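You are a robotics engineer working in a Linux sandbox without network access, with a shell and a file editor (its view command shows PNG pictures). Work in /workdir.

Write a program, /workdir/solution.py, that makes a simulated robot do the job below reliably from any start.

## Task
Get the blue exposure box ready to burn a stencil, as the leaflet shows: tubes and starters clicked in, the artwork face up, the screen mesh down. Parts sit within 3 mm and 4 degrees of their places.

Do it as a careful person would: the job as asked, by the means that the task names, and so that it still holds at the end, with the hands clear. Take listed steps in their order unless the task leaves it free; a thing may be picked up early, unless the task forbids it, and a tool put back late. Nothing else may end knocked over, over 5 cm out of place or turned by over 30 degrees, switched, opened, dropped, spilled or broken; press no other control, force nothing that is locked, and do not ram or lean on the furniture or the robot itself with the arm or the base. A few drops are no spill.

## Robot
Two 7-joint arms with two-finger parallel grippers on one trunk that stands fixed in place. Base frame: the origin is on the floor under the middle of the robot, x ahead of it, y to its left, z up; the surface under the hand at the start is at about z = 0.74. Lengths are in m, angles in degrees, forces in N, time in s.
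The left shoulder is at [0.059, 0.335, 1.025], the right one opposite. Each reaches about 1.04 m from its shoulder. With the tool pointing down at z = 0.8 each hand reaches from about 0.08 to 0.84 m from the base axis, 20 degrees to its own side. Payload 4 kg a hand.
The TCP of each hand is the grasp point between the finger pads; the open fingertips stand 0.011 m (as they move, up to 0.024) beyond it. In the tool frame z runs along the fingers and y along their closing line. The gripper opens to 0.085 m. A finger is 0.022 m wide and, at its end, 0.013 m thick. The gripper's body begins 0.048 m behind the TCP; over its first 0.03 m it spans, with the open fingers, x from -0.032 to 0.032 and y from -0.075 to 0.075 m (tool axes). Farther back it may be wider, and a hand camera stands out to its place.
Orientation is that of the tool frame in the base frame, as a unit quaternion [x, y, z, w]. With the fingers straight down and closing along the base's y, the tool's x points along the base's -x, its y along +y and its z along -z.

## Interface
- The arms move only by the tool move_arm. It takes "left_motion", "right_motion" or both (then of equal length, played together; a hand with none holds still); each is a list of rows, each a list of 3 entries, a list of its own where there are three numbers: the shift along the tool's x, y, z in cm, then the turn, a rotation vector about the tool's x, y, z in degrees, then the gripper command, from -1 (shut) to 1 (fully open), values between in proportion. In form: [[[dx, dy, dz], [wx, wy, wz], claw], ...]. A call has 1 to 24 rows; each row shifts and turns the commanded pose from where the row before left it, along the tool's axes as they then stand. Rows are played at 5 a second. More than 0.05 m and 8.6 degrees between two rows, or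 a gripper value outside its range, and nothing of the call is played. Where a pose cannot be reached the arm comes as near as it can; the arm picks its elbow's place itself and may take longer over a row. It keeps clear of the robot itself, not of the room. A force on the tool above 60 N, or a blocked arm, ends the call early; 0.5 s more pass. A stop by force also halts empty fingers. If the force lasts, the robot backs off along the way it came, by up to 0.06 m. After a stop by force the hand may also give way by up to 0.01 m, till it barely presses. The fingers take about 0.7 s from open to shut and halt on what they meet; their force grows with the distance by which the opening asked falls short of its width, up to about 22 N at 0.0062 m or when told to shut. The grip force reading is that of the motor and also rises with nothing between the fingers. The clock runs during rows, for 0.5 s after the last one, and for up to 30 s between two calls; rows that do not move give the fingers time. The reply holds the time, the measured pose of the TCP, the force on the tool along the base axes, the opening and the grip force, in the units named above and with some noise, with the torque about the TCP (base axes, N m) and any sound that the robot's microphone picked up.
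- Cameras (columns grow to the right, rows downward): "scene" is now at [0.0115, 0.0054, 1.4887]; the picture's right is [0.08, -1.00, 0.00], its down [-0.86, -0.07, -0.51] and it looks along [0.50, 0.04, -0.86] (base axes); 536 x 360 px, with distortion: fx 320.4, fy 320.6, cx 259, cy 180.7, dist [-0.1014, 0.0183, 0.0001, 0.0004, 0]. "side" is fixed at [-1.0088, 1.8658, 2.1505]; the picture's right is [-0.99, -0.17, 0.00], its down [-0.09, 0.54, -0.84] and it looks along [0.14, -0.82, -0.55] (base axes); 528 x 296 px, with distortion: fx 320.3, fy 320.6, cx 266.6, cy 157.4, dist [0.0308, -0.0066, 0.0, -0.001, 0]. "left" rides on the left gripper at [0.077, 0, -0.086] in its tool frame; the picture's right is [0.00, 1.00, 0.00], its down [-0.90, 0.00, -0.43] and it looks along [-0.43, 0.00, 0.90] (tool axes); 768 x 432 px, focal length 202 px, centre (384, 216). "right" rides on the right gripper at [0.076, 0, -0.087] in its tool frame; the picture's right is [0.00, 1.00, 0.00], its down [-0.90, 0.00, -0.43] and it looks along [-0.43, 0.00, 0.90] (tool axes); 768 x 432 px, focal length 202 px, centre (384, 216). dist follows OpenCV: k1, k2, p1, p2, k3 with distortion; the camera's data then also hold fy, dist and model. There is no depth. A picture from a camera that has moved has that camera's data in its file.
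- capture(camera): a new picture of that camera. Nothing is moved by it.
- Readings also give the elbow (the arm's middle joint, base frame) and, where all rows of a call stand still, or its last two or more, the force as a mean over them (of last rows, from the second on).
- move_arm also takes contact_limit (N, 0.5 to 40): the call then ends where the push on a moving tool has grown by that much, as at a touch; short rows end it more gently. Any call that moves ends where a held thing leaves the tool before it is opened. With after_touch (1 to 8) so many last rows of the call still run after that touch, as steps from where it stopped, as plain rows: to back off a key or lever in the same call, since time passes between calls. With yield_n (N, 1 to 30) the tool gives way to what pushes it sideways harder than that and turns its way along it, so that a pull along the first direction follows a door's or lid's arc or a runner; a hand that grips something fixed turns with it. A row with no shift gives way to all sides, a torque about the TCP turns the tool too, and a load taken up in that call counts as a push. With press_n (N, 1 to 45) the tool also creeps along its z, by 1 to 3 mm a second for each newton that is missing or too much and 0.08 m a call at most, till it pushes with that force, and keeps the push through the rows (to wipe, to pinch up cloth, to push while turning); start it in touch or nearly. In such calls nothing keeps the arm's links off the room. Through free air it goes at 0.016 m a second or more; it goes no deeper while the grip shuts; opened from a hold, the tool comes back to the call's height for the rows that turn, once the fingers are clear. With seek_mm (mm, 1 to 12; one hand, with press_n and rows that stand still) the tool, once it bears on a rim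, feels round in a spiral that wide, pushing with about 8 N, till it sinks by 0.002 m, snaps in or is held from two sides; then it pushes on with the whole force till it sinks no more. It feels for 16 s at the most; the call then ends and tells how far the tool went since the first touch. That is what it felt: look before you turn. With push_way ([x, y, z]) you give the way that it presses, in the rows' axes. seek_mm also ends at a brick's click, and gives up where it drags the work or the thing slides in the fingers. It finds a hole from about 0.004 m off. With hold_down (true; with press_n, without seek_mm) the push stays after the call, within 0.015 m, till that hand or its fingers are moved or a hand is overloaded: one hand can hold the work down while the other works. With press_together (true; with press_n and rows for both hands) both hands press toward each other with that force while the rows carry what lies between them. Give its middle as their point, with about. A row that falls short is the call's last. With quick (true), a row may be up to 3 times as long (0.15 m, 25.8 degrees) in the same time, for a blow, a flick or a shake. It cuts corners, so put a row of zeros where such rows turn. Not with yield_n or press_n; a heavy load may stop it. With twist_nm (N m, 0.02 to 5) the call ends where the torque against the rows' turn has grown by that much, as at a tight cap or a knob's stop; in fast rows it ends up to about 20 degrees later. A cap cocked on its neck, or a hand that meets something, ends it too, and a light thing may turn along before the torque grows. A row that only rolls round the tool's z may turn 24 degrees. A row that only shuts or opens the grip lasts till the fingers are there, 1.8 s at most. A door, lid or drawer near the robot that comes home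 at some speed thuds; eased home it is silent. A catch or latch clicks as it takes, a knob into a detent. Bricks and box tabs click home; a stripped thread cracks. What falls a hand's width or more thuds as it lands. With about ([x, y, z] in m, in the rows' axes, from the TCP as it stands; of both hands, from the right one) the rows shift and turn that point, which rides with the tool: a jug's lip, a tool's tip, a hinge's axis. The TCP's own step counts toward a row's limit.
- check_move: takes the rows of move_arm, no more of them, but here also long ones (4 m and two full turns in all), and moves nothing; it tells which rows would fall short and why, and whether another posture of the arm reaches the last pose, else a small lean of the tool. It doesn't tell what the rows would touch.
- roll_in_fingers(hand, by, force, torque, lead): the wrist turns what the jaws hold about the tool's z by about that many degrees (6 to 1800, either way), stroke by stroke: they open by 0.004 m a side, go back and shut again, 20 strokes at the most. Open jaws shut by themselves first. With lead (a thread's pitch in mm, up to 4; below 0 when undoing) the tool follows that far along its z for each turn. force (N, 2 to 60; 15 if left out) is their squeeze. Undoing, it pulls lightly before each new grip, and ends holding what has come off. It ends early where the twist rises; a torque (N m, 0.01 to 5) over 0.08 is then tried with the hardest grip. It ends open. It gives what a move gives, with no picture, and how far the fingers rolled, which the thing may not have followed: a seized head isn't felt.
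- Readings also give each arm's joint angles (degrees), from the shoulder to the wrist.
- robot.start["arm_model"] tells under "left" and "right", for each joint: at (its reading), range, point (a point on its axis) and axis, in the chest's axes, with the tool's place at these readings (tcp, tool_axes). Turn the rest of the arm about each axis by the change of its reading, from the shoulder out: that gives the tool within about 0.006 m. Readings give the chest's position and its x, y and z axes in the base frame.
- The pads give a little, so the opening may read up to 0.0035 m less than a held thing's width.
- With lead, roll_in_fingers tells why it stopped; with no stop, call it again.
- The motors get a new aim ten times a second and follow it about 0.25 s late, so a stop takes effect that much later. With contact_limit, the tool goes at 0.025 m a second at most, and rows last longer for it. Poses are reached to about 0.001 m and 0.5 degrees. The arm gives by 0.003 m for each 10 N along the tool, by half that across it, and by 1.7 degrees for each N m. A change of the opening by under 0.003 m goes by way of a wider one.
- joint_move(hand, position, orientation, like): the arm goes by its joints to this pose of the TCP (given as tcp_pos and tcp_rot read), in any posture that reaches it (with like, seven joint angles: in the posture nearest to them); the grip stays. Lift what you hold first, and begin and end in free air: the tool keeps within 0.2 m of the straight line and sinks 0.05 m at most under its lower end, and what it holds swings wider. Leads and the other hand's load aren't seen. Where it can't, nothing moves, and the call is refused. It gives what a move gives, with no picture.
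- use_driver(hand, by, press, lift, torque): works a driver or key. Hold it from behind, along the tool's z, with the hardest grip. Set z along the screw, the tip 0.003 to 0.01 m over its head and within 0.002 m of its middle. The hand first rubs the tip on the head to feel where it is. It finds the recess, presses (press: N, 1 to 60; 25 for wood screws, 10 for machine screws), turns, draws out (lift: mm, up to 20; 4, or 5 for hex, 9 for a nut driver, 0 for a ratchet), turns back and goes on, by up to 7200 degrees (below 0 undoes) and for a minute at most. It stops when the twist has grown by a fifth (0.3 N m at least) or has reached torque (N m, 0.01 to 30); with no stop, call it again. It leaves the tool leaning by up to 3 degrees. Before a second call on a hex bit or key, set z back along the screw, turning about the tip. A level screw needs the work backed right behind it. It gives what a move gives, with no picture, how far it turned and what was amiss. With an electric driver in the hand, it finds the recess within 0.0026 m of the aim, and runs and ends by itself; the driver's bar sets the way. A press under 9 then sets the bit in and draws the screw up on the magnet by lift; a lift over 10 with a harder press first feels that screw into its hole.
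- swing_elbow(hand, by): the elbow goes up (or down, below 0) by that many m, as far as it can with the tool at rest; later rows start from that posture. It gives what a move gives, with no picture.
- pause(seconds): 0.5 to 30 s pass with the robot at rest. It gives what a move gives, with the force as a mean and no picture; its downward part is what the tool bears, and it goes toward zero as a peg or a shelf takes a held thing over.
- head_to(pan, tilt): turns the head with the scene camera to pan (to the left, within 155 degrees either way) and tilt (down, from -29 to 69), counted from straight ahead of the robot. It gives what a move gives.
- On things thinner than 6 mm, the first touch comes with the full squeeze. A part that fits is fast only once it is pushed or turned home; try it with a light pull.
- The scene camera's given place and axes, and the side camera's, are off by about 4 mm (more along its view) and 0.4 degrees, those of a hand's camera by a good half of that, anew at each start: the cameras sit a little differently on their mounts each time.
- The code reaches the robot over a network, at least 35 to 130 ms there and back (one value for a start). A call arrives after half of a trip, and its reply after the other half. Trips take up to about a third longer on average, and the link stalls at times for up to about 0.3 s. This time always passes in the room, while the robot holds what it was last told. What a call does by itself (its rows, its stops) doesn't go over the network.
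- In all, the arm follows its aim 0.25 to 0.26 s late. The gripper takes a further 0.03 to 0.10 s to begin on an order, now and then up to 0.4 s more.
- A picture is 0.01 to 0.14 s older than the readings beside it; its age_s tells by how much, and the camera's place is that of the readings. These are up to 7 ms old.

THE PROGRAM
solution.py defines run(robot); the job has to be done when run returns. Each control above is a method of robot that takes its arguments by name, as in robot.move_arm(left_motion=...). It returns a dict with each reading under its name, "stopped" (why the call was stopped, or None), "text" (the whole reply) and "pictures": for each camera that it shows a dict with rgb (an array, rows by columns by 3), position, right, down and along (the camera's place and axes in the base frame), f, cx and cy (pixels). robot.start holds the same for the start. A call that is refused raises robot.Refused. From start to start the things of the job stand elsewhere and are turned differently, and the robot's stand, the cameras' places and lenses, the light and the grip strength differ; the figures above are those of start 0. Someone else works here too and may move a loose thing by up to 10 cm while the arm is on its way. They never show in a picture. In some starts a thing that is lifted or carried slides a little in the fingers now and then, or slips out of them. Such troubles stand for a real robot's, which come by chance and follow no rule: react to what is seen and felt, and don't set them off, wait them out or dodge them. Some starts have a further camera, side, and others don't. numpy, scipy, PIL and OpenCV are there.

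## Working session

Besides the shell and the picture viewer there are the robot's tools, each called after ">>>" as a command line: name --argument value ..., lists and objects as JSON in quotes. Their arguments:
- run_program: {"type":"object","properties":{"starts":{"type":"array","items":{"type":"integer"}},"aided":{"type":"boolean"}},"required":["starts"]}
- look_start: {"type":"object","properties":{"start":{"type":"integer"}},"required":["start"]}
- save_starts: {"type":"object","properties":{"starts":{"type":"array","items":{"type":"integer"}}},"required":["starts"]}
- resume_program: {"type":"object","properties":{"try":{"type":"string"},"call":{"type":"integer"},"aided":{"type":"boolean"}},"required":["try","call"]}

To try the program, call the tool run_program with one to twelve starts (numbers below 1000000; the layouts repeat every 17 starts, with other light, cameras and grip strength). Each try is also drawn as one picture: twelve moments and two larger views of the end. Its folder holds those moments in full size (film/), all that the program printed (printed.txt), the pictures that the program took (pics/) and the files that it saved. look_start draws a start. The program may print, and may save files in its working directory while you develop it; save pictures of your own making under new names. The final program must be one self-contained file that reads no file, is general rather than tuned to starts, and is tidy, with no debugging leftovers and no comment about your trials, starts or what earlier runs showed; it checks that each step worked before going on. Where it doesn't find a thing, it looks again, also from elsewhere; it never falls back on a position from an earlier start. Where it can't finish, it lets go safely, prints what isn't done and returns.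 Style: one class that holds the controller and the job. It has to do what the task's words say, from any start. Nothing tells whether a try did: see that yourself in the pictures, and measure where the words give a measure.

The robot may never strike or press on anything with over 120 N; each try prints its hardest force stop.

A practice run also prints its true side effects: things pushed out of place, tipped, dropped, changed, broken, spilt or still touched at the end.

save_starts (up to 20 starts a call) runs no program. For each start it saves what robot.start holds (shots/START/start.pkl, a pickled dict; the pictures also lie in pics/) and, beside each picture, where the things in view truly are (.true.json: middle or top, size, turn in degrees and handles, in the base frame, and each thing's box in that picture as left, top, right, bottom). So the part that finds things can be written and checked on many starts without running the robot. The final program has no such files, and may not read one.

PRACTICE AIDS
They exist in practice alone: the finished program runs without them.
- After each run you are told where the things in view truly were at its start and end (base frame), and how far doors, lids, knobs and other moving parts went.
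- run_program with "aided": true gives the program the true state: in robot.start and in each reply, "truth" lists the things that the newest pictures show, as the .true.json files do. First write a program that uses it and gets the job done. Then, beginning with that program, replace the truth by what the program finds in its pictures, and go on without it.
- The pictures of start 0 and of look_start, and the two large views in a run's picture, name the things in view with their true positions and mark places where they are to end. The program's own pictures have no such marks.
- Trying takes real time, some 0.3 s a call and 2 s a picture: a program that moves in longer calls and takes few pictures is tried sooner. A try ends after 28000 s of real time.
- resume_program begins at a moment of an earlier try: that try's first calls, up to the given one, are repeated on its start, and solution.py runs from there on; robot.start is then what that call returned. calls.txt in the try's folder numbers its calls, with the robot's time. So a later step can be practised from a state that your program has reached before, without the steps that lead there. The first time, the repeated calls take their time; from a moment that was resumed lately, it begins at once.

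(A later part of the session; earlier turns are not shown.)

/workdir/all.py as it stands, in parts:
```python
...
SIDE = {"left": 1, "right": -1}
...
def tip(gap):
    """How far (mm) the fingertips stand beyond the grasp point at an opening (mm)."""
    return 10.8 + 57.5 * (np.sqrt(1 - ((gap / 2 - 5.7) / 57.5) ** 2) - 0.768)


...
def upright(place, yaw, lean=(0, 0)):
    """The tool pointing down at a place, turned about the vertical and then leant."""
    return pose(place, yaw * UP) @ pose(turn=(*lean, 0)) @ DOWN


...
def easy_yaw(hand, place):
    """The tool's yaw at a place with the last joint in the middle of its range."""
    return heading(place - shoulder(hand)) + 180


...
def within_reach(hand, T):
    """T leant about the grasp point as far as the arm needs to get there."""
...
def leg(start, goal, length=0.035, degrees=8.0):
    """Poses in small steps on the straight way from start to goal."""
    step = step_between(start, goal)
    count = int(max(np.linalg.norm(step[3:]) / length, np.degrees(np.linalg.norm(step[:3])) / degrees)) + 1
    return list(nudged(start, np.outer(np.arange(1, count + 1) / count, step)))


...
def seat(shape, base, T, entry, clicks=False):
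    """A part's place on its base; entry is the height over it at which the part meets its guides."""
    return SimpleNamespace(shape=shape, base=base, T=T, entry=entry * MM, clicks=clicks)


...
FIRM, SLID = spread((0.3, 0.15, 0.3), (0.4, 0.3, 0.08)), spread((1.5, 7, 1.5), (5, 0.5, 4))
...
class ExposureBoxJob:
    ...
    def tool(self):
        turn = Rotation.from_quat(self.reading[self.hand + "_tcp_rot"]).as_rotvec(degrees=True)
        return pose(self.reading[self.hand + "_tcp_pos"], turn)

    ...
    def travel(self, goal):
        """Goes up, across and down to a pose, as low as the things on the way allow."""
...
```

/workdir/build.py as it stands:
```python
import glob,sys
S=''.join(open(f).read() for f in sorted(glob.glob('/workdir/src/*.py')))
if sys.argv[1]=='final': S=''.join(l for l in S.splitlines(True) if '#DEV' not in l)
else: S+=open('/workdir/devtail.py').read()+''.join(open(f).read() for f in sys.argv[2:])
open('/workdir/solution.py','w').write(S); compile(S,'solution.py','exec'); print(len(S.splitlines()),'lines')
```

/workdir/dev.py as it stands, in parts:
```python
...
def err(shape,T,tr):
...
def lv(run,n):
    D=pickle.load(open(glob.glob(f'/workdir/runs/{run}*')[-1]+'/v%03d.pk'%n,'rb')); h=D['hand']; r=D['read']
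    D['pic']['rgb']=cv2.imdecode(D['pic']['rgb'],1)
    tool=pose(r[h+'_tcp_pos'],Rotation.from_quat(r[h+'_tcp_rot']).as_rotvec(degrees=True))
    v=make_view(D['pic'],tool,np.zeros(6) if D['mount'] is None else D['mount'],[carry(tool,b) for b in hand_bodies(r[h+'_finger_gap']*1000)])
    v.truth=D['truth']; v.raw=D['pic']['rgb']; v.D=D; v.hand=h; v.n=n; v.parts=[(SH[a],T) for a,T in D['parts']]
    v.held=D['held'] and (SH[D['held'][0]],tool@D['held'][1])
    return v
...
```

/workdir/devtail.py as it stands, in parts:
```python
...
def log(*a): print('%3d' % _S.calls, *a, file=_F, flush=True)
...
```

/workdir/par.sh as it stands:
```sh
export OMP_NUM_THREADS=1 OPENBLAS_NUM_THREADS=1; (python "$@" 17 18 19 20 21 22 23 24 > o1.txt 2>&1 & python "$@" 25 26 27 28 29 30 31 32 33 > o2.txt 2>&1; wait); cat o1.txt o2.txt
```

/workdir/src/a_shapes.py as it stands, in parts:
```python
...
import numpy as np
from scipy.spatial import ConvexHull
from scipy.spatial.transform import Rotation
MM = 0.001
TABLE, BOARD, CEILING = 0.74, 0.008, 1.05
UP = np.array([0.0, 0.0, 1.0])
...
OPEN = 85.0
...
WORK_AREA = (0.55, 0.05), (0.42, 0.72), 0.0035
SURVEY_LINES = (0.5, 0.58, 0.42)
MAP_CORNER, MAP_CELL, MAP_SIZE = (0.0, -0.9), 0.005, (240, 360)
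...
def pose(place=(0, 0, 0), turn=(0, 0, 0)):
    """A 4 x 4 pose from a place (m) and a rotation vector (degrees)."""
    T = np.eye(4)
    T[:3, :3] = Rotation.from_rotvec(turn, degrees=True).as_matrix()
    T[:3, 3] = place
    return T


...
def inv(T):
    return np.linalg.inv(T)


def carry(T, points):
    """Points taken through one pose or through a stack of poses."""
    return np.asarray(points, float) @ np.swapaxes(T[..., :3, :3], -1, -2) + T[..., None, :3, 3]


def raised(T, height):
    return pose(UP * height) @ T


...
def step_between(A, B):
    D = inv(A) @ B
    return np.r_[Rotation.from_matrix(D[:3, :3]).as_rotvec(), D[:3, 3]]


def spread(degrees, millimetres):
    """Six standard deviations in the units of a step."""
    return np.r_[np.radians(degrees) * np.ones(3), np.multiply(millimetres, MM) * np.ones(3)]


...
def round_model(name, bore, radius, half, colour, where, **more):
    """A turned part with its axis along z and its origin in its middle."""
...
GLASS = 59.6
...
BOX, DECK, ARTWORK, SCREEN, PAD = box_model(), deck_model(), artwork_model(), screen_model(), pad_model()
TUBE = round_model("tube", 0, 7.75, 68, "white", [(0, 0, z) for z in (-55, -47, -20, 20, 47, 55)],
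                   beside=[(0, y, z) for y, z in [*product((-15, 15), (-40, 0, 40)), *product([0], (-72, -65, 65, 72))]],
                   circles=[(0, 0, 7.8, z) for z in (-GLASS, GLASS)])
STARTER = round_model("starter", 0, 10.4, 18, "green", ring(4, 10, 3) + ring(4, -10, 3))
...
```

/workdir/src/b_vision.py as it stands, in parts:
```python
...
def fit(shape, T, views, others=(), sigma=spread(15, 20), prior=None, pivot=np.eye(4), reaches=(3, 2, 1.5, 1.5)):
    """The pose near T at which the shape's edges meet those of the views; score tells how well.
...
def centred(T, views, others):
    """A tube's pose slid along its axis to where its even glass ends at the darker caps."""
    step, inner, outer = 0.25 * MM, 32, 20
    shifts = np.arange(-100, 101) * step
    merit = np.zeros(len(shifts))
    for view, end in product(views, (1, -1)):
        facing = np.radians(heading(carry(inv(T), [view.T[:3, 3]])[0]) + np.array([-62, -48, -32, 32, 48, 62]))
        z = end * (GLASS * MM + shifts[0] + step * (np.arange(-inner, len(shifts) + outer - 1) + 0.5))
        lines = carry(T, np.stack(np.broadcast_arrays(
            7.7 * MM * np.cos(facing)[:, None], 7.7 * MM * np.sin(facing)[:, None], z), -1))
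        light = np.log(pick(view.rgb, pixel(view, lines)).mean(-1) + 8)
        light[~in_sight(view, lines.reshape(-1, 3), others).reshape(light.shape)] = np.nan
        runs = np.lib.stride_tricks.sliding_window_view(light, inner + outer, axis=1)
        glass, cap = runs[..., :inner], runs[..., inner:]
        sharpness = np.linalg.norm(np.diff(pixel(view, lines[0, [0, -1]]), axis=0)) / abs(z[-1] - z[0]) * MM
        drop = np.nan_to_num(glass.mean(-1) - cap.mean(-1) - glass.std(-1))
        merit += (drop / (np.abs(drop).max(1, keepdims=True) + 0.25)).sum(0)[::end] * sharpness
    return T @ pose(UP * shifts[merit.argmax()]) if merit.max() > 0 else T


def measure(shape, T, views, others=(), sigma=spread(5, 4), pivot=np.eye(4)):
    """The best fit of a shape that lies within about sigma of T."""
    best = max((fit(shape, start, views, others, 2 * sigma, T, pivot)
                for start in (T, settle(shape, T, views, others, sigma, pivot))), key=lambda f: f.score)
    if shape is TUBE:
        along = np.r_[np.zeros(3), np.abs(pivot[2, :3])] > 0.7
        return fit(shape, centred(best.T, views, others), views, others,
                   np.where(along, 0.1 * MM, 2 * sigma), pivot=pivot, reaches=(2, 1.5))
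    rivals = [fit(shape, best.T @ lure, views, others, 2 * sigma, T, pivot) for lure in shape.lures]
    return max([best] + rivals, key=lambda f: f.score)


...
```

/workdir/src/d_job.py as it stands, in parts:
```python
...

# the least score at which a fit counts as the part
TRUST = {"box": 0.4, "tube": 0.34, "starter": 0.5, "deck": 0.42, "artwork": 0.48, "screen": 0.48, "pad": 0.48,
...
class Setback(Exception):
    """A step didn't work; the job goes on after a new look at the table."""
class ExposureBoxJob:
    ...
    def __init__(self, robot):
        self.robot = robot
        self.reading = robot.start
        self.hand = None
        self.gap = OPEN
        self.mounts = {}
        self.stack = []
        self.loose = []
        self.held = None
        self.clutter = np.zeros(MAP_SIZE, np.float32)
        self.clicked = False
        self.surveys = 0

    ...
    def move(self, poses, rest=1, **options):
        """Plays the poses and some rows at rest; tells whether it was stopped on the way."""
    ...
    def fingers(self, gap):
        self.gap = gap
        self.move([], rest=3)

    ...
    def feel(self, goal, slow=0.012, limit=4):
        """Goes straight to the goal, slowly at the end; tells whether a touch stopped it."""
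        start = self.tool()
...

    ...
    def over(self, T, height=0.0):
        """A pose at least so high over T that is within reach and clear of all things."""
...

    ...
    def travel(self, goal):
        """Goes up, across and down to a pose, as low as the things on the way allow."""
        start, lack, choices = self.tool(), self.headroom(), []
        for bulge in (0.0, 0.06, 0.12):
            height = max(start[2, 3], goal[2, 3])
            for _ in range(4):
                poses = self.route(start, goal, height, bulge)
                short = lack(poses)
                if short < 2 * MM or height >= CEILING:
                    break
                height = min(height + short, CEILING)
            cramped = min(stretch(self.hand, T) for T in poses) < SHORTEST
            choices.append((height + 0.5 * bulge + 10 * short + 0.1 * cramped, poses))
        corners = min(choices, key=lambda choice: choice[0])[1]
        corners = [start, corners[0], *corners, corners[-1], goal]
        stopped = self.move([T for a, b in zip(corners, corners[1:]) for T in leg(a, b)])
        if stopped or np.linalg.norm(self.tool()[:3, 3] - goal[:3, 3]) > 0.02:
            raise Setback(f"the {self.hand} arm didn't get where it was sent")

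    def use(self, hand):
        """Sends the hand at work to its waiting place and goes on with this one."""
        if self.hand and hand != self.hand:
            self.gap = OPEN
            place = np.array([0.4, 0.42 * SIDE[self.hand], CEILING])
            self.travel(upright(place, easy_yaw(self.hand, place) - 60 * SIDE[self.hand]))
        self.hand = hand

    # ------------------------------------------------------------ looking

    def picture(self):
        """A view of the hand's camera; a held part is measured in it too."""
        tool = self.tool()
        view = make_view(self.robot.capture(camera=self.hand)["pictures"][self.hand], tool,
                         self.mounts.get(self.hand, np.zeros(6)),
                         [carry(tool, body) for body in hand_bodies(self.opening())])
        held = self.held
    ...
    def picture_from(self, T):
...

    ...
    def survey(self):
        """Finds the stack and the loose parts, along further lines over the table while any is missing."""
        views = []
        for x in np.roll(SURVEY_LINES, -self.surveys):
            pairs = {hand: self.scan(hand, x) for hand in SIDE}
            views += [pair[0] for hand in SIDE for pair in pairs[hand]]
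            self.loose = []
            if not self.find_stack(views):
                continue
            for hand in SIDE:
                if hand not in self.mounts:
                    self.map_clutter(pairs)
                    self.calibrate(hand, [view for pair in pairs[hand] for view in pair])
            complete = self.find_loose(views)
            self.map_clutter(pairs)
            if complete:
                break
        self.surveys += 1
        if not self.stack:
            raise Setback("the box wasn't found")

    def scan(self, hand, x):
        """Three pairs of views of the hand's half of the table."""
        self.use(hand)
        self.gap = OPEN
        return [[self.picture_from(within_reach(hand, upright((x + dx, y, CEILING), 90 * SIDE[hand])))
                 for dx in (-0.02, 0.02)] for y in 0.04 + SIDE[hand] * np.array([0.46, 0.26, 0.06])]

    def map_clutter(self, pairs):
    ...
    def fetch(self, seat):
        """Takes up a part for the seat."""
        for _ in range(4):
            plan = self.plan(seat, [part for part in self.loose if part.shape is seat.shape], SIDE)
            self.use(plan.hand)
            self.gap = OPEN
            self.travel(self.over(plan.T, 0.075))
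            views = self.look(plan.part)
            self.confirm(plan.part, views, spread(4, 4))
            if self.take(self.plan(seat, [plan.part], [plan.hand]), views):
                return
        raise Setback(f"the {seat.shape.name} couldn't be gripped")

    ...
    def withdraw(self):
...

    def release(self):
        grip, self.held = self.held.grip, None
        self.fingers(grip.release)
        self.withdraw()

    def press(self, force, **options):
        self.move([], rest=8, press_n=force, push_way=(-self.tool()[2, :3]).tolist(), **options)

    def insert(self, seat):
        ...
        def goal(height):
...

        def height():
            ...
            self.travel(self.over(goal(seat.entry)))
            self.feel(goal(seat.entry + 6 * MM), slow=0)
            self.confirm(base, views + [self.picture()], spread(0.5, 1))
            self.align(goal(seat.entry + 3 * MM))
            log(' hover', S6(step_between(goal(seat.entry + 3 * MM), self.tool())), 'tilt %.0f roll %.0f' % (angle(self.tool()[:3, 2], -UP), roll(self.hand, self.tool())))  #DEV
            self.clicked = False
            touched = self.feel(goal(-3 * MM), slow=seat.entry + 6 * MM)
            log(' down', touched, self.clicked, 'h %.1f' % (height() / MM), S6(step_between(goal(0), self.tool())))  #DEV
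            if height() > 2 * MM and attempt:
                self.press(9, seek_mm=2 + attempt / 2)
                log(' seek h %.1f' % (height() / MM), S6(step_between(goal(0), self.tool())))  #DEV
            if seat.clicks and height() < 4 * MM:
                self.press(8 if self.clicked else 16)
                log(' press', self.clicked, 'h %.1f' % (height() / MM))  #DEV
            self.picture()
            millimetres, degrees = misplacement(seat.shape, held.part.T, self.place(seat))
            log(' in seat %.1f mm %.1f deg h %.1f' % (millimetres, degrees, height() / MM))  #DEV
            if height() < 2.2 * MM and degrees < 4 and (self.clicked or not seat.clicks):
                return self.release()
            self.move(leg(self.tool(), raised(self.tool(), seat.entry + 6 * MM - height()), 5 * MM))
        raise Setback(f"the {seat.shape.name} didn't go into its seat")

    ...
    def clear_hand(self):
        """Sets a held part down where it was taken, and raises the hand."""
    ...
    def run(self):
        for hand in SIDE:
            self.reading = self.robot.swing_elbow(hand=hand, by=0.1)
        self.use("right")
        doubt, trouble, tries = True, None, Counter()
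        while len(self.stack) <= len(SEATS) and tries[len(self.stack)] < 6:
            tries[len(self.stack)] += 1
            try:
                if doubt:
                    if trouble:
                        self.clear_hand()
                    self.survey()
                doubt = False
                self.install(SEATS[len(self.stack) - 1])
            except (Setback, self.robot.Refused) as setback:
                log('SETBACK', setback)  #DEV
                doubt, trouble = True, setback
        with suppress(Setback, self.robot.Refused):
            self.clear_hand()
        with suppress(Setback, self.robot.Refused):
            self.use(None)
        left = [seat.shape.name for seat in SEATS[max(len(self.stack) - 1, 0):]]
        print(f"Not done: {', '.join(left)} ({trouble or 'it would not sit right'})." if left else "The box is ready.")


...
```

View /workdir/v/a.png

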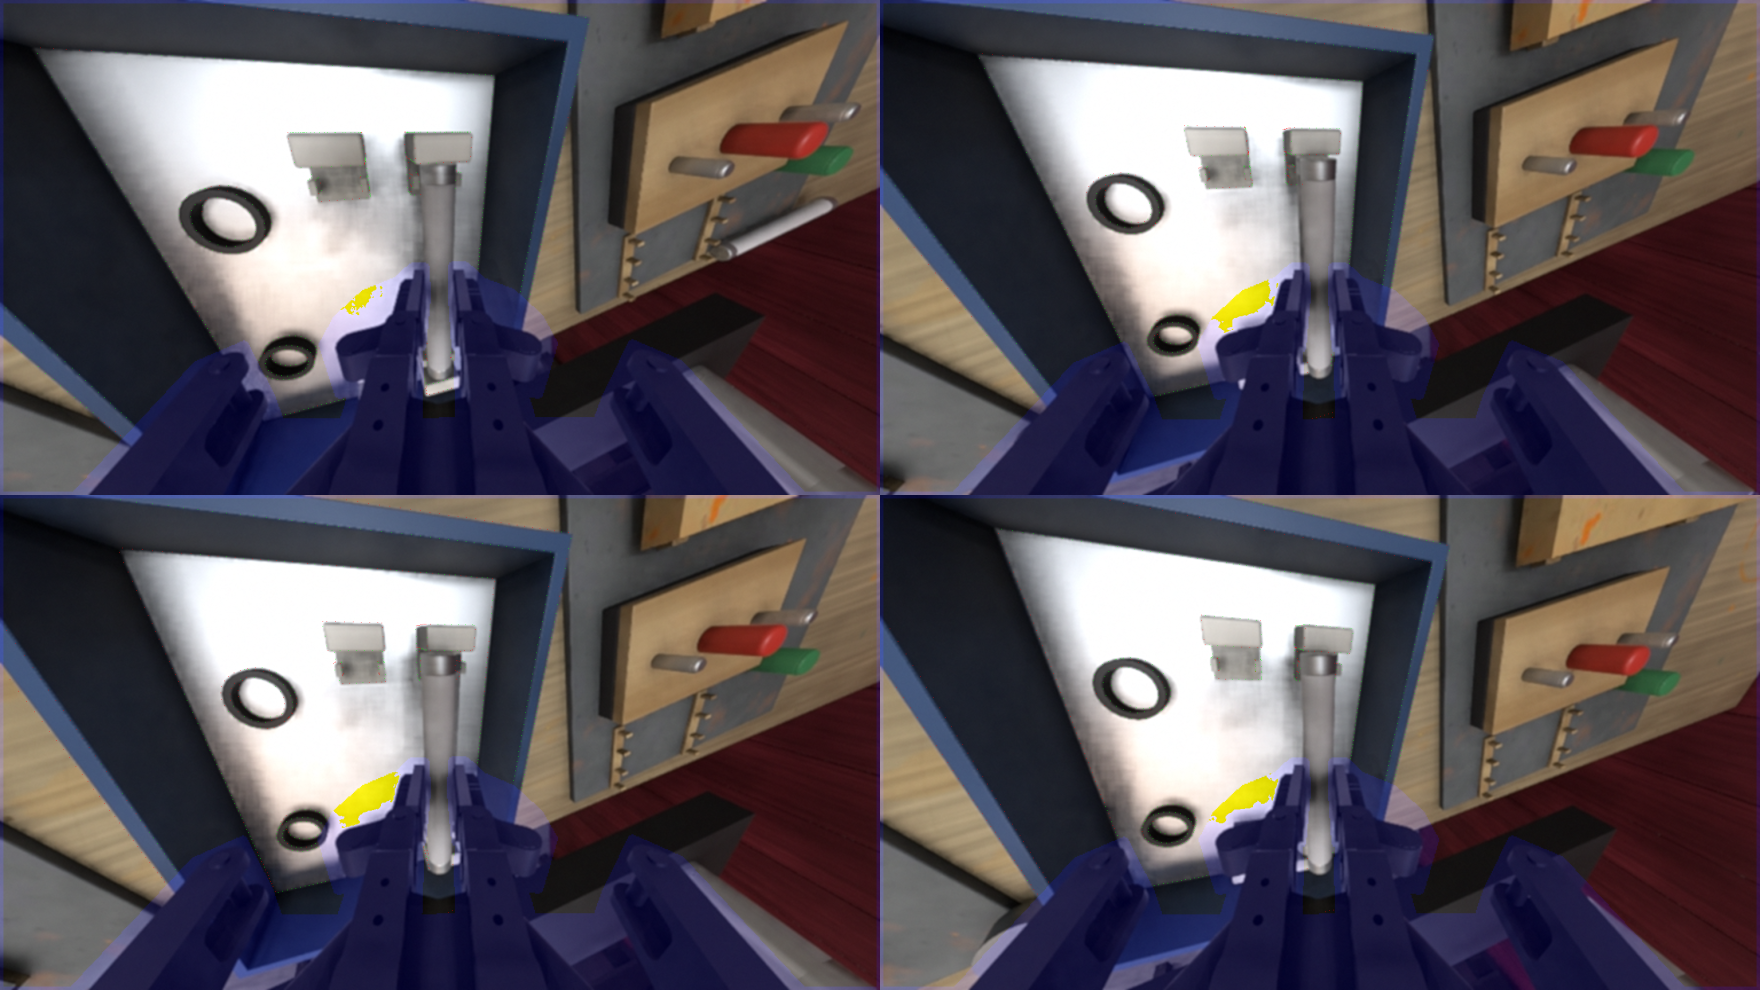

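```bash
cd /workdir
cat > x1.py <<'E'
def DEVMAIN(job):
    def J(tag):
        r=job.reading; log(tag,*[(np.round(r[h+'_joint angles']).astype(int),np.round(r[h+'_elbow'],2)) for h in ([job.hand] if job.hand else SIDE)],r['clock'])
    J('start')
    job.reading=job.robot.swing_elbow(hand='left',by=0.1); J('swing'); log(job.reading['text'][-300:])
    job.hand='left'
    for p,yaw in (((0.48,0.5,1.05),90),((0.48,0.1,1.05),90),((0.4,0.42,1.05),130),((0.29,0.33,0.9),130),((0.29,0.33,0.82),200),((0.55,0.0,0.88),130),((0.3,0.2,0.88),130),((0.5,0.55,0.88),130)):
        job.travel(upright(p,yaw)); J(p)
    job.hand='right'
    for p,yaw in (((0.48,-0.3,1.05),-90),((0.48,-0.0,1.05),-90),((0.4,-0.35,1.05),-130),((0.29,-0.33,0.9),-130),((0.55,0.0,0.88),-130),((0.5,-0.35,0.88),-130)):
        job.travel(upright(p,yaw)); J(p)
E
python build.py dev x1.py
```

```text
1362 lines
```

>>> run_program --starts '[34,37]' --aided true

```text
start 34: the program ran to its end; ended at 27 s after 7 calls; force stops 0; side effects: none; picture: runs/012_start34/film.png
truly, at the start (base frame, m): exposure box middle [0.469, 0.058, 0.771], turned 92.0 degrees; window deck middle [0.65, 0.48, 0.773], turned -120.0 degrees; artwork plate middle [0.462, 0.41, 0.761], turned -90.0 degrees; coated screen middle [0.656, -0.209, 0.768], turned -91.0 degrees; pressure pad middle [0.698, 0.046, 0.767], turned 90.0 degrees; ring weight middle [0.411, 0.533, 0.758], turned 10.0 degrees; ring weight middle [0.693, 0.186, 0.75], turned 7.0 degrees; lamp tube middle [0.406, -0.166, 0.76], turned -91.0 degrees; lamp tube middle [0.56, -0.345, 0.755], turned 97.0 degrees; lamp starter middle [0.467, -0.432, 0.758], turned 155.0 degrees; lamp starter middle [0.473, -0.368, 0.758], turned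 23.0 degrees; deck board middle [0.562, 0.41, 0.749], turned -90.0 degrees; lamp board middle [0.559, -0.208, 0.75], turned -91.0 degrees
truly, at the end (base frame, m): exposure box middle [0.469, 0.058, 0.771], turned 92.0 degrees; window deck middle [0.65, 0.48, 0.773], turned -120.0 degrees; artwork plate middle [0.462, 0.41, 0.761], turned -90.0 degrees; coated screen middle [0.656, -0.209, 0.768], turned -91.0 degrees; pressure pad middle [0.698, 0.046, 0.767], turned 90.0 degrees; ring weight middle [0.411, 0.533, 0.758], turned 10.0 degrees; ring weight middle [0.693, 0.186, 0.75], turned 7.0 degrees; lamp tube middle [0.406, -0.166, 0.76], turned -91.0 degrees; lamp tube middle [0.56, -0.345, 0.755], turned 97.0 degrees; lamp starter middle [0.467, -0.432, 0.758], turned 155.0 degrees; lamp starter middle [0.473, -0.368, 0.758], turned 23.0 degrees; lamp board middle [0.559, -0.208, 0.75], turned -91.0 degrees; leaflet middle [0.877, 0.099, 0.873], turned -83.0 degrees; deck board middle [0.562, 0.41, 0.749], turned -90.0 degrees
CRASH

start 37: the program ran to its end; ended at 59 s after 15 calls; force stops 0; side effects: none; picture: runs/012_start37/film.png
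truly, at the start (base frame, m): exposure box middle [0.391, 0.131, 0.771], turned 105.0 degrees; window deck middle [0.571, 0.471, 0.773], turned 126.0 degrees; artwork plate middle [0.383, 0.406, 0.761], turned -89.0 degrees; coated screen middle [0.667, -0.227, 0.764], turned 179.0 degrees; pressure pad middle [0.446, -0.174, 0.775], turned -91.0 degrees; ring weight middle [0.376, 0.53, 0.758], turned -53.0 degrees; ring weight middle [0.621, 0.283, 0.758], turned -124.0 degrees; lamp tube middle [0.327, -0.171, 0.76], turned -91.0 degrees; lamp tube middle [0.413, -0.382, 0.748], turned -9.0 degrees; lamp starter middle [0.377, -0.056, 0.758], turned -139.0 degrees; lamp starter middle [0.532, 0.065, 0.758], turned 142.0 degrees; lamp board middle [0.48, -0.214, 0.75], turned -91.0 degrees; deck board middle [0.483, 0.407, 0.749], turned -89.0 degrees; leaflet middle [0.798, 0.099, 0.873], turned -96.0 degrees
truly, at the end (base frame, m): exposure box middle [0.391, 0.131, 0.771], turned 105.0 degrees; window deck middle [0.571, 0.471, 0.773], turned 126.0 degrees; artwork plate middle [0.383, 0.406, 0.761], turned -89.0 degrees; coated screen middle [0.667, -0.227, 0.764], turned 179.0 degrees; pressure pad middle [0.446, -0.174, 0.775], turned -91.0 degrees; ring weight middle [0.376, 0.53, 0.758], turned -53.0 degrees; ring weight middle [0.621, 0.283, 0.758], turned -124.0 degrees; lamp tube middle [0.327, -0.171, 0.76], turned -91.0 degrees; lamp tube middle [0.413, -0.382, 0.748], turned -9.0 degrees; lamp starter middle [0.377, -0.056, 0.758], turned -139.0 degrees; lamp starter middle [0.532, 0.065, 0.758], turned 142.0 degrees; lamp board middle [0.48, -0.214, 0.75], turned -91.0 degrees; deck board middle [0.483, 0.407, 0.749], turned -89.0 degrees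; green t-shirt middle [0.498, 0.738, 0.766]; blue ink pot middle [0.822, -0.52, 0.784], turned -111.0 degrees; red ink pot middle [0.872, -0.43, 0.784], turned -108.0 degrees
```

```bash
cd /workdir && cat runs/012_start3*/log.txt | sed 's/array//g' | cut -c1-200
```

```text
  0 start (([140, -46,  83,  87,  46,  96, 127]), ([0.3 , 0.51, 1.32])) (([-29,  22, -72,  86,  21,  88, 138]), ([ 0.18, -0.41,  1.42])) 0.0
  1 swing (([152, -21, 130,  87,  16,  80, 157]), ([0.2 , 0.39, 1.42])) (([-29,  22, -72,  85,  21,  88, 138]), ([ 0.18, -0.41,  1.42])) 2.4
  1 .03, 0.02, -0.03]
right_finger_gap: 0.0852
right_grasp_force: 0.0
right_joint angles: [-29.3, 21.8, -71.7, 85.4, 20.6, 87.6, 138.0]
right_elbow: [0.1838, -0.4141, 1.4191]
chest position: [0.0002, 0.0, 1.0248]
chest axes: [[1.0, 0.0, 0.0], [0.0, 1.0, 0.0], [0.0, 0.0, 1.0]]
head pan, tilt: [5.6, 53.4]
  2 (0.48, 0.5, 1.05) (([133, -22, 148,  82,  12,  80, 104]), ([0.18, 0.43, 1.42])) 6.5
  3 (0.48, 0.1, 1.05) (([173, -32, 123,  77,  26,  85,  41]), ([0.28, 0.34, 1.38])) 10.9
  4 (0.4, 0.42, 1.05) (([115,  -9, 126, 100,   8,  74,  59]), ([0.1 , 0.38, 1.44])) 14.9
  5 (0.29, 0.33, 0.9) (([116,  -4, 118, 137,   6,  42,  47]), ([0.08, 0.35, 1.45])) 18.4
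  6 (0.29, 0.33, 0.82) (([144, -21, 143, 144,  34,  22, -52]), ([0.19, 0.4 , 1.42])) 22.3
  7     > {} left hand out of reach, approached as far as the arm can: row 17 (row 17: joint 1 at its end (1 is at the shou F [-0.2, 0.5, -0.3] J [176 -70  91  82  71  92 -34]
  7 Traceback (most recent call last):
  File "solution.py", line 1348, in run
    try: DEVMAIN(job)
         ~~~~~~~^^^^^
  File "solution.py", line 1359, in DEVMAIN
    job.travel(upright(p,yaw)); J(p)
    ~~~~~~~~~~^^^^^^^^^^^^^^^^
  File "solution.py", line 929, in travel
    raise Setback(f"the {self.hand} arm didn't get where it was sent")
<run_path>.Setback: the left arm didn't get where it was sent

  7 END real 26 s, sim 26.8
  0 start (([-22,  22, -47,  84,  16,  80, 155]), ([0.2 , 0.4 , 1.42])) (([ -2,  32, -40,  74,  20,  82, 143]), ([ 0.28, -0.35,  1.38])) 0.0
  1 swing (([-15,  20, -35,  84,  12,  79, 159]), ([0.19, 0.37, 1.42])) (([ -2,  32, -40,  74,  20,  82, 143]), ([ 0.28, -0.35,  1.38])) 1.3
  1  [0.02, -0.02, -0.03]
right_finger_gap: 0.0852
right_grasp_force: 0.1
right_joint angles: [-1.9, 31.5, -40.3, 73.5, 19.8, 81.8, 143.3]
right_elbow: [0.2765, -0.3454, 1.3838]
chest position: [0.0, 0.0, 1.0248]
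chest axes: [[1.0, 0.0, 0.0], [0.0, 1.0, 0.0], [0.0, 0.0, 1.0]]
head pan, tilt: [5.9, 54.3]
  2 (0.48, 0.5, 1.05) (([-30,  20, -12,  81,   4,  79, 108]), ([0.18, 0.41, 1.42])) 5.4
  3 (0.48, 0.1, 1.05) (([ 15,  25, -22,  75,   9,  81,  54]), ([0.24, 0.29, 1.41])) 9.9
  4 (0.4, 0.42, 1.05) (([-19,   6,  -4,  99,   0,  74,  64]), ([0.1 , 0.35, 1.44])) 13.8
  5 (0.29, 0.33, 0.9) (([-11,   3, -11, 135,   1,  42,  50]), ([0.08, 0.34, 1.45])) 17.2
  6 (0.29, 0.33, 0.82) (([ -4,  18,  -5, 143,   5,  18, -26]), ([0.19, 0.35, 1.42])) 21.1
  7 (0.55, 0.0, 0.88) (([ 22,  48, -24,  67,  19,  68,   4]), ([0.35, 0.21, 1.31])) 25.8
  8 (0.3, 0.2, 0.88) (([  2,  13, -30, 130,  11,  39,  11]), ([0.15, 0.33, 1.43])) 29.6
  9 (0.5, 0.55, 0.88) (([-40,  37, -21,  91,  15,  56,  64]), ([0.25, 0.49, 1.36])) 34.3
 10 (0.48, -0.3, 1.05) (([-11,  17, -20,  87,   6,  77,  80]), ([ 0.18, -0.36,  1.43])) 38.6
 11 (0.48, -0.0, 1.05) (([ 26,  34, -24,  62,  13,  87,  43]), ([ 0.27, -0.23,  1.38])) 42.5
 12 (0.4, -0.35, 1.05) (([-11,   5,  -8, 100,   1,  74,  52]), ([ 0.1 , -0.34,  1.45])) 46.5
 13 (0.29, -0.33, 0.9) (([-10,   4, -10, 135,   1,  42,  50]), ([ 0.08, -0.34,  1.45])) 49.8
 14 (0.55, 0.0, 0.88) (([ 28,  47, -12,  68,  10,  66,  10]), ([ 0.33, -0.19,  1.32])) 54.5
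 15 (0.5, -0.35, 0.88) (([-12,  30, -13, 102,   8,  50,  45]), ([ 0.26, -0.38,  1.39])) 58.5
 15 END real 50 s, sim 58.5
```

```bash
cd /workdir && python - <<'E'
p='src/b_vision.py'; s=open(p).read()
s=s.replace('''    """A tube's pose slid along its axis to where its even glass ends at the darker caps."""''','''    """A tube's poses along its axis at which its even glass seems to end at the darker caps, with their merits."""''')
s=s.replace('''    return T @ pose(UP * shifts[merit.argmax()]) if merit.max() > 0 else T
''','''    peaks = np.flatnonzero((merit == maximum_filter1d(merit, 25)) & (merit > 0.45 * max(merit.max(), 1e-3)))
    return [(merit[i], T @ pose(UP * shifts[i])) for i in peaks] or [(1.0, T)]
''')
s=s.replace('''        return fit(shape, centred(best.T, views, others), views, others,
                   np.where(along, 0.1 * MM, 2 * sigma), pivot=pivot, reaches=(2, 1.5))
''','''        fits = [(merit, fit(shape, start, views, others, np.where(along, 0.1 * MM, 2 * sigma), None, pivot, (2, 1.5)))
                for merit, start in centred(best.T, views, others)]
        return max(fits, key=lambda pair: pair[0] * pair[1].score ** 2)[1]
''')
open(p,'w').write(s)
p='src/a_shapes.py'; s=open(p).read()
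s=s.replace("from scipy.spatial import ConvexHull","from scipy.ndimage import maximum_filter1d\nfrom scipy.spatial import ConvexHull"); open(p,'w').write(s)
E
cat > t9.py <<'E'
from dev import *
import dev
def tube(r,rc):
    t=round_model("tube",0,r,68,"white",[(0,0,z) for z in (-55,-47,-20,20,47,55)],circles=[(0,0,rc,z) for z in (-GLASS,GLASS)]); dev.TUBE=t; return t
for run,ns in (('011_start34',(89,91,94,98,121,123,126,133)),('011_start35',(63,65,68,72,95,97,100,106))):
  for n in ns:
    v=lv(run,n); T=v.tool@v.D['held'][2]; O=[p for p in v.parts if np.abs(p[1]-v.held[1]).max()>0.006]
    tt=min([t for t in v.truth if t['name']=='lamp tube'],key=lambda t:np.linalg.norm(T[:3,3]-t['centre']))
    b=[t for t in v.truth if t['name']=='exposure box']
    o=[]
    for r in (7.6,7.75,7.9,8.05):
        sh=tube(r,r); f=measure(sh,T,[v],O,SLID,inv(v.D['held'][2])); o.append('%.2f %.1f/%.1f'%(f.score,(f.T[2,3]-tt['centre'][2])*1000,step_between(v.tool,v.tool@inv(v.tool)@f.T@inv(v.D['held'][2]))[3]*1000))
    print(n,'prior z err %.1f'%((T[2,3]-tt['centre'][2])*1000),o,[('%.0f'%m,'%.1f'%((inv(T)@P)[2,3]*1000)) for m,P in centred(T,[v],O)])
for run,ns in (('011_start34',(77,79,81)),('011_start34',(107,109,112)),('011_start35',(50,52,54)),('011_start35',(81,83,86))):
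    V=[lv(run,n) for n in ns]; v=V[-1]; T=min([T for s,T in v.parts if s.name=='tube'],key=lambda T:np.linalg.norm(T[:3,3]-v.tool[:3,3]))
    print([('%.2f'%f.score,err(sh,f.T,v.truth)[0].round(1)) for sh in map(lambda r:tube(r,r),(7.6,7.9,8.2)) for f in [measure(sh,T,V,(),spread(2,2))]],(V[1].T[:3,3]-V[0].T[:3,3]).round(2))
E
python t9.py | sed 's/array//g'
```

```text
89 prior z err 0.5 ['0.68 1.8/0.3', '0.75 1.7/0.3', '0.79 1.4/0.3', '0.77 0.9/0.1'] [('6', '0.0'), ('7', '25.0')]
91 prior z err 1.3 ['0.63 2.0/0.1', '0.66 3.5/0.2', '0.71 1.9/-0.1', '0.71 1.1/-0.1'] [('7', '-0.3'), ('5', '8.8')]
94 prior z err 1.4 ['0.72 3.2/0.4', '0.72 2.7/0.4', '0.76 1.9/0.3', '0.75 1.4/0.3'] [('6', '0.2')]
98 prior z err 0.9 ['0.65 4.9/0.2', '0.64 -0.3/0.2', '0.73 -0.8/0.1', '0.61 -0.1/-0.3'] [('7', '0.0')]
121 prior z err 1.2 ['0.69 1.7/0.0', '0.71 1.3/-0.0', '0.72 0.8/-0.2', '0.69 -0.2/-0.2'] [('7', '0.0')]
123 prior z err 1.4 ['0.78 1.7/-0.2', '0.80 1.5/-0.3', '0.78 1.0/-0.3', '0.69 -0.8/-0.6'] [('6', '0.3')]
126 prior z err 1.8 ['0.71 2.5/-0.0', '0.73 2.2/-0.0', '0.73 1.5/-0.2', '0.71 1.3/-0.2'] [('7', '0.3')]
133 prior z err 2.0 ['0.64 1.7/-0.1', '0.67 0.5/-0.5', '0.66 -0.1/-0.5', '0.62 -0.4/-0.7'] [('6', '0.3')]
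63 prior z err 2.9 ['0.72 4.2/0.1', '0.75 3.0/0.0', '0.74 2.2/-0.2', '0.73 1.4/-0.2'] [('7', '0.0')]
65 prior z err 2.7 ['0.73 2.5/0.2', '0.74 2.1/0.2', '0.72 1.4/0.0', '0.70 0.6/-0.0'] [('4', '-9.5'), ('5', '0.3')]
68 prior z err 2.8 ['0.64 2.6/-0.2', '0.67 2.3/-0.3', '0.66 2.1/-0.5', '0.66 1.1/-0.5'] [('4', '-9.2'), ('5', '-0.2')]
72 prior z err 2.9 ['0.59 3.4/-0.1', '0.53 1.9/-0.5', '0.56 1.1/-0.5', '0.55 -1.1/-1.0'] [('5', '-0.3')]
95 prior z err 1.0 ['0.59 2.2/0.7', '0.61 2.5/0.5', '0.63 1.9/0.6', '0.64 1.2/0.5'] [('7', '0.3')]
97 prior z err 0.6 ['0.70 1.3/0.7', '0.72 1.2/0.7', '0.70 0.8/0.5', '0.69 -0.0/0.5'] [('4', '-10.0'), ('5', '0.5')]
100 prior z err 0.8 ['0.62 2.6/0.9', '0.63 1.2/0.6', '0.64 0.5/0.5', '0.64 -0.1/0.5'] [('4', '-9.2'), ('5', '0.5')]
106 prior z err 1.1 ['0.64 2.9/0.9', '0.67 1.9/0.7', '0.67 7.3/1.3', '0.65 5.9/1.1'] [('4', '-8.7'), ('5', '0.5')]
[('0.72', ([ 0.6, -2.1,  0.8])), ('0.71', ([ 0.6, -2. ,  0.7])), ('0.66', ([ 0.6, -2.5, -1.8]))] [ 0.05 -0.   -0.  ]
[('0.67', ([ 0.2, -1.4,  3.4])), ('0.62', ([ 0.4, -1.7,  1.2])), ('0.56', ([ 0.4, -1.9,  0.3]))] [-0.05 -0.01 -0.  ]
[('0.67', ([ 1.1, -0.8,  0.4])), ('0.66', ([ 1.2, -0.9, -0.5])), ('0.58', ([ 1.1, -1.2, -2.1]))] [-0.04  0.03  0.  ]
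[('0.65', ([ 0.6, -0.1,  1.1])), ('0.67', ([ 0.6, -0.2,  0.7])), ('0.61', ([ 0.7, -0.1,  0.1]))] [ 0.05  0.06 -0.  ]
```

```bash
cd /workdir && python - <<'E'
p='src/b_vision.py'; s=open(p).read()
s=s.replace("step, inner, outer = 0.25 * MM, 32, 20","step, inner, outer = 0.25 * MM, 64, 20")
s=s.replace("    peaks = np.flatnonzero(","    merit /= 1 + (shifts / 0.02) ** 2\n    peaks = np.flatnonzero(")
open(p,'w').write(s)
p='src/a_shapes.py'; s=open(p).read()
s=s.replace('"tube", 0, 7.75, 68','"tube", 0, 7.95, 68').replace("(0, 0, 7.8, z) for z in (-GLASS","(0, 0, 8, z) for z in (-GLASS"); open(p,'w').write(s)

p='src/d_job.py'; s=open(p).read()
old=s[s.index("        corners = min(choices"):s.index("    # ------------------------------------------------------------ looking")]
new='''        level = min(choices, key=lambda choice: choice[0])[1]
        corners = [start, *level, goal]
        legs = [leg(a, b) for a, b in zip(corners, corners[1:]) if np.abs(a - b).max() > 1e-4]
        stopped = self.move([T for poses in legs for T in poses + poses[-1:] * (len(poses) > 1)])
        if stopped or np.linalg.norm(self.tool()[:3, 3] - goal[:3, 3]) > 0.02:
            raise Setback(f"the {self.hand} arm didn't get where it was sent")

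    def rest(self):
        """Sends the hand at work to its waiting place, and brings the elbow up there if it has strayed."""
        self.gap = OPEN
        place = np.array([0.4, 0.38 * SIDE[self.hand], CEILING])
        self.travel(upright(place, easy_yaw(self.hand, place) - 70 * SIDE[self.hand]))
        if np.abs(self.reading[self.hand + "_joint angles"][:3]).max() > 25:
            self.reading = self.robot.joint_move(
                hand=self.hand, position=self.reading[self.hand + "_tcp_pos"],
                orientation=self.reading[self.hand + "_tcp_rot"], like=[-7, 5, 0, 100, 0, 75, 70])
            log('joint_move', np.round(self.reading[self.hand + "_joint angles"]))  #DEV

    def use(self, hand):
        if hand != self.hand:
            self.rest()
            self.hand = hand

'''
s=s.replace(old,new)
s=s.replace('''            self.gap = OPEN
            self.travel(self.over(plan.T, 0.075))''','''            self.gap = OPEN
            self.travel(self.over(plan.T, 0.075))''')
s=s.replace('''            plan = self.plan(seat, [part for part in self.loose if part.shape is seat.shape], SIDE)
''','''            parts = [part for part in self.loose if part.shape is seat.shape]
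            astray = [part for part in parts if np.all(np.abs(carry(inv(self.stack[0].T), [part.T[:3, 3]])[0, :2]) < BOX.points.max(0)[:2])]
            plan = self.plan(seat, astray or parts, SIDE)
''')
s=s.replace('''        self.fingers(grip.release)
        self.withdraw()

    def press(self, force, **options):
        self.move([], rest=8, press_n=force, push_way=(-self.tool()[2, :3]).tolist(), **options)
''','''        self.gap = grip.release
        self.move([raised(self.tool(), -1 * MM)], rest=3)
        self.withdraw()

    def press(self, force, **options):
        self.move([], rest=5, press_n=force, push_way=(-self.tool()[2, :3]).tolist(), **options)

    def click_home(self, part):
        """Presses on a part from above with the shut fingertips."""
        top = carry(part.T, part.shape.points)[:, 2].max()
        start = self.tool()
        start[:2, 3] += (np.r_[part.T[:2, 3], top + 0.012] - carry(start, [UP * tip(0) * MM])[0])[:2]
        start[2, 3] = top + 0.012 - tip(0) * MM * start[2, 2]
        self.fingers(0)
        self.feel(start, slow=0)
        self.feel(raised(start, -0.018), limit=8)
        self.withdraw()
''')
s=s.replace('''            if height() > 2 * MM and attempt:
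''','''            if height() > 2.5 * MM and attempt and not self.clicked:
''')
s=s.replace('''            if seat.clicks and height() < 4 * MM:
                self.press(8 if self.clicked else 16)
''','''            if seat.clicks and height() < 4.5 * MM and not self.clicked:
                self.press(12)
''')
s=s.replace('''            if height() < 2.2 * MM and degrees < 4 and (self.clicked or not seat.clicks):
                return self.release()
''','''            if height() < (4.5 if seat.clicks else 2.5) * MM and degrees < 4 and (self.clicked or not seat.clicks):
                self.release()
                if seat.clicks and not self.clicked:
                    self.click_home(held.part)
                return
''')
s=s.replace('''        for hand in SIDE:
            self.reading = self.robot.swing_elbow(hand=hand, by=0.1)
        self.use("right")
        doubt''','''        for self.hand in ("right", "left"):
            self.reading = self.robot.swing_elbow(hand=self.hand, by=0.1)
            self.rest()
        doubt''')
s=s.replace('''                        self.clear_hand()
                    self.survey()''','''                        self.clear_hand()
                        self.rest()
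                    self.survey()''')
s=s.replace("            self.use(None)\n","            self.rest()\n")
s=s.replace("tries[len(self.stack)] < 6","tries[len(self.stack)] < TRIES")
s=s.replace("# the least score at which","TRIES = 6\nTRIES = 2  #DEV\n# the least score at which")
open(p,'w').write(s)
E
python t9.py | sed 's/array//g' | cut -d']' -f2- | head -16 | tr '\n' ' '; bash par.sh t4.py | cut -d'|' -f1,2 | tr '\n' ' '; python build.py dev
```

```text
 [('5', '0.0'), ('3', '25.0')]  [('6', '-0.3'), ('4', '8.8')]  [('4', '0.2')]  [('6', '0.3')]  [('6', '0.0')]  [('6', '0.3')]  [('6', '0.3')]  [('6', '0.3')]  [('6', '0.0')]  [('3', '-9.8'), ('4', '0.5')]  [('3', '-9.2'), ('5', '-0.2')]  [('5', '-0.3')]  [('6', '0.5')]  [('3', '-10.3'), ('5', '0.5')]  [('3', '-9.2'), ('5', '0.5')]  [('3', '-9.0'), ('4', '0.5')] 17 22s |tub 0.54(6.2,1)!!! 0.51(2.4,1) >0.14  18 22s |tub 0.58(1.9,-1) 0.55(0.4,-2) >0.30  19 23s |tub 0.63(1.0,-0) 0.37(5.1,0) >0.17  20 18s |tub 0.51(2.1,1) 0.45(1.8,-1) >0.33  21 25s |tub 0.56(0.9,0) 0.52(1.3,-0) >0.20  22 23s |tub 0.48(1.8,0) 0.47(0.6,-1) >0.14  23 21s |tub 0.57(1.7,-0) 0.56(7.4,-2)!!! >0.16  24 21s |tub 0.59(5.4,-1) 0.48(2.7,0) >0.09  25 20s |tub 0.44(1.3,0) 0.42(2.3,0) >0.16  26 22s |tub 0.63(8.3,-1)!!! 0.47(1.0,-0) >0.34  27 23s |tub 0.57(2.6,1) 0.50(0.7,-0) >0.35  28 19s |tub 0.59(2.1,-0) 0.56(1.6,-0) >0.24  29 23s |tub 0.54(2.8,-0) 0.49(5.4,-6) >0.25  30 22s |tub 0.44(0.9,-0) 0.14(396.1,88)!!! >0.09  31 19s |tub 0.52(4.6,-0) 0.42(2.0,-0) >0.30  32 23s |tub 0.55(2.8,0) 0.48(2.6,-0) >0.11  33 23s |tub 0.64(9.4,0)!!! 0.59(8.0,2)!!! >0.33  1384 lines
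```

```bash
cd /workdir && python - <<'E'
p='src/d_job.py'; s=open(p).read()
s=s.replace('''        return [[self.picture_from(within_reach(hand, upright((x + dx, y, CEILING), 90 * SIDE[hand])))
                 for dx in (-0.02, 0.02)] for y in 0.04 + SIDE[hand] * np.array([0.46, 0.26, 0.06])]
''','''        places = [(x + ahead, 0.04 + SIDE[hand] * aside) for ahead, aside in ((-0.05, 0.46), (0.05, 0.26), (-0.05, 0.06))]
        return [[self.picture_from(within_reach(hand, upright((x + step, y, CEILING), 90 * SIDE[hand])))
                 for step in (-0.02, 0.02)] for x, y in places]
''')
s=s.replace("SURVEY_LINES = (0.5","SURVEY_LINES = (0.5")
open(p,'w').write(s)
p='src/a_shapes.py'; s=open(p).read()
s=s.replace("SURVEY_LINES = (0.5, 0.58, 0.42)","SURVEY_LINES = (0.52, 0.6, 0.46)"); open(p,'w').write(s)
E
python build.py dev
```

```text
1385 lines
```

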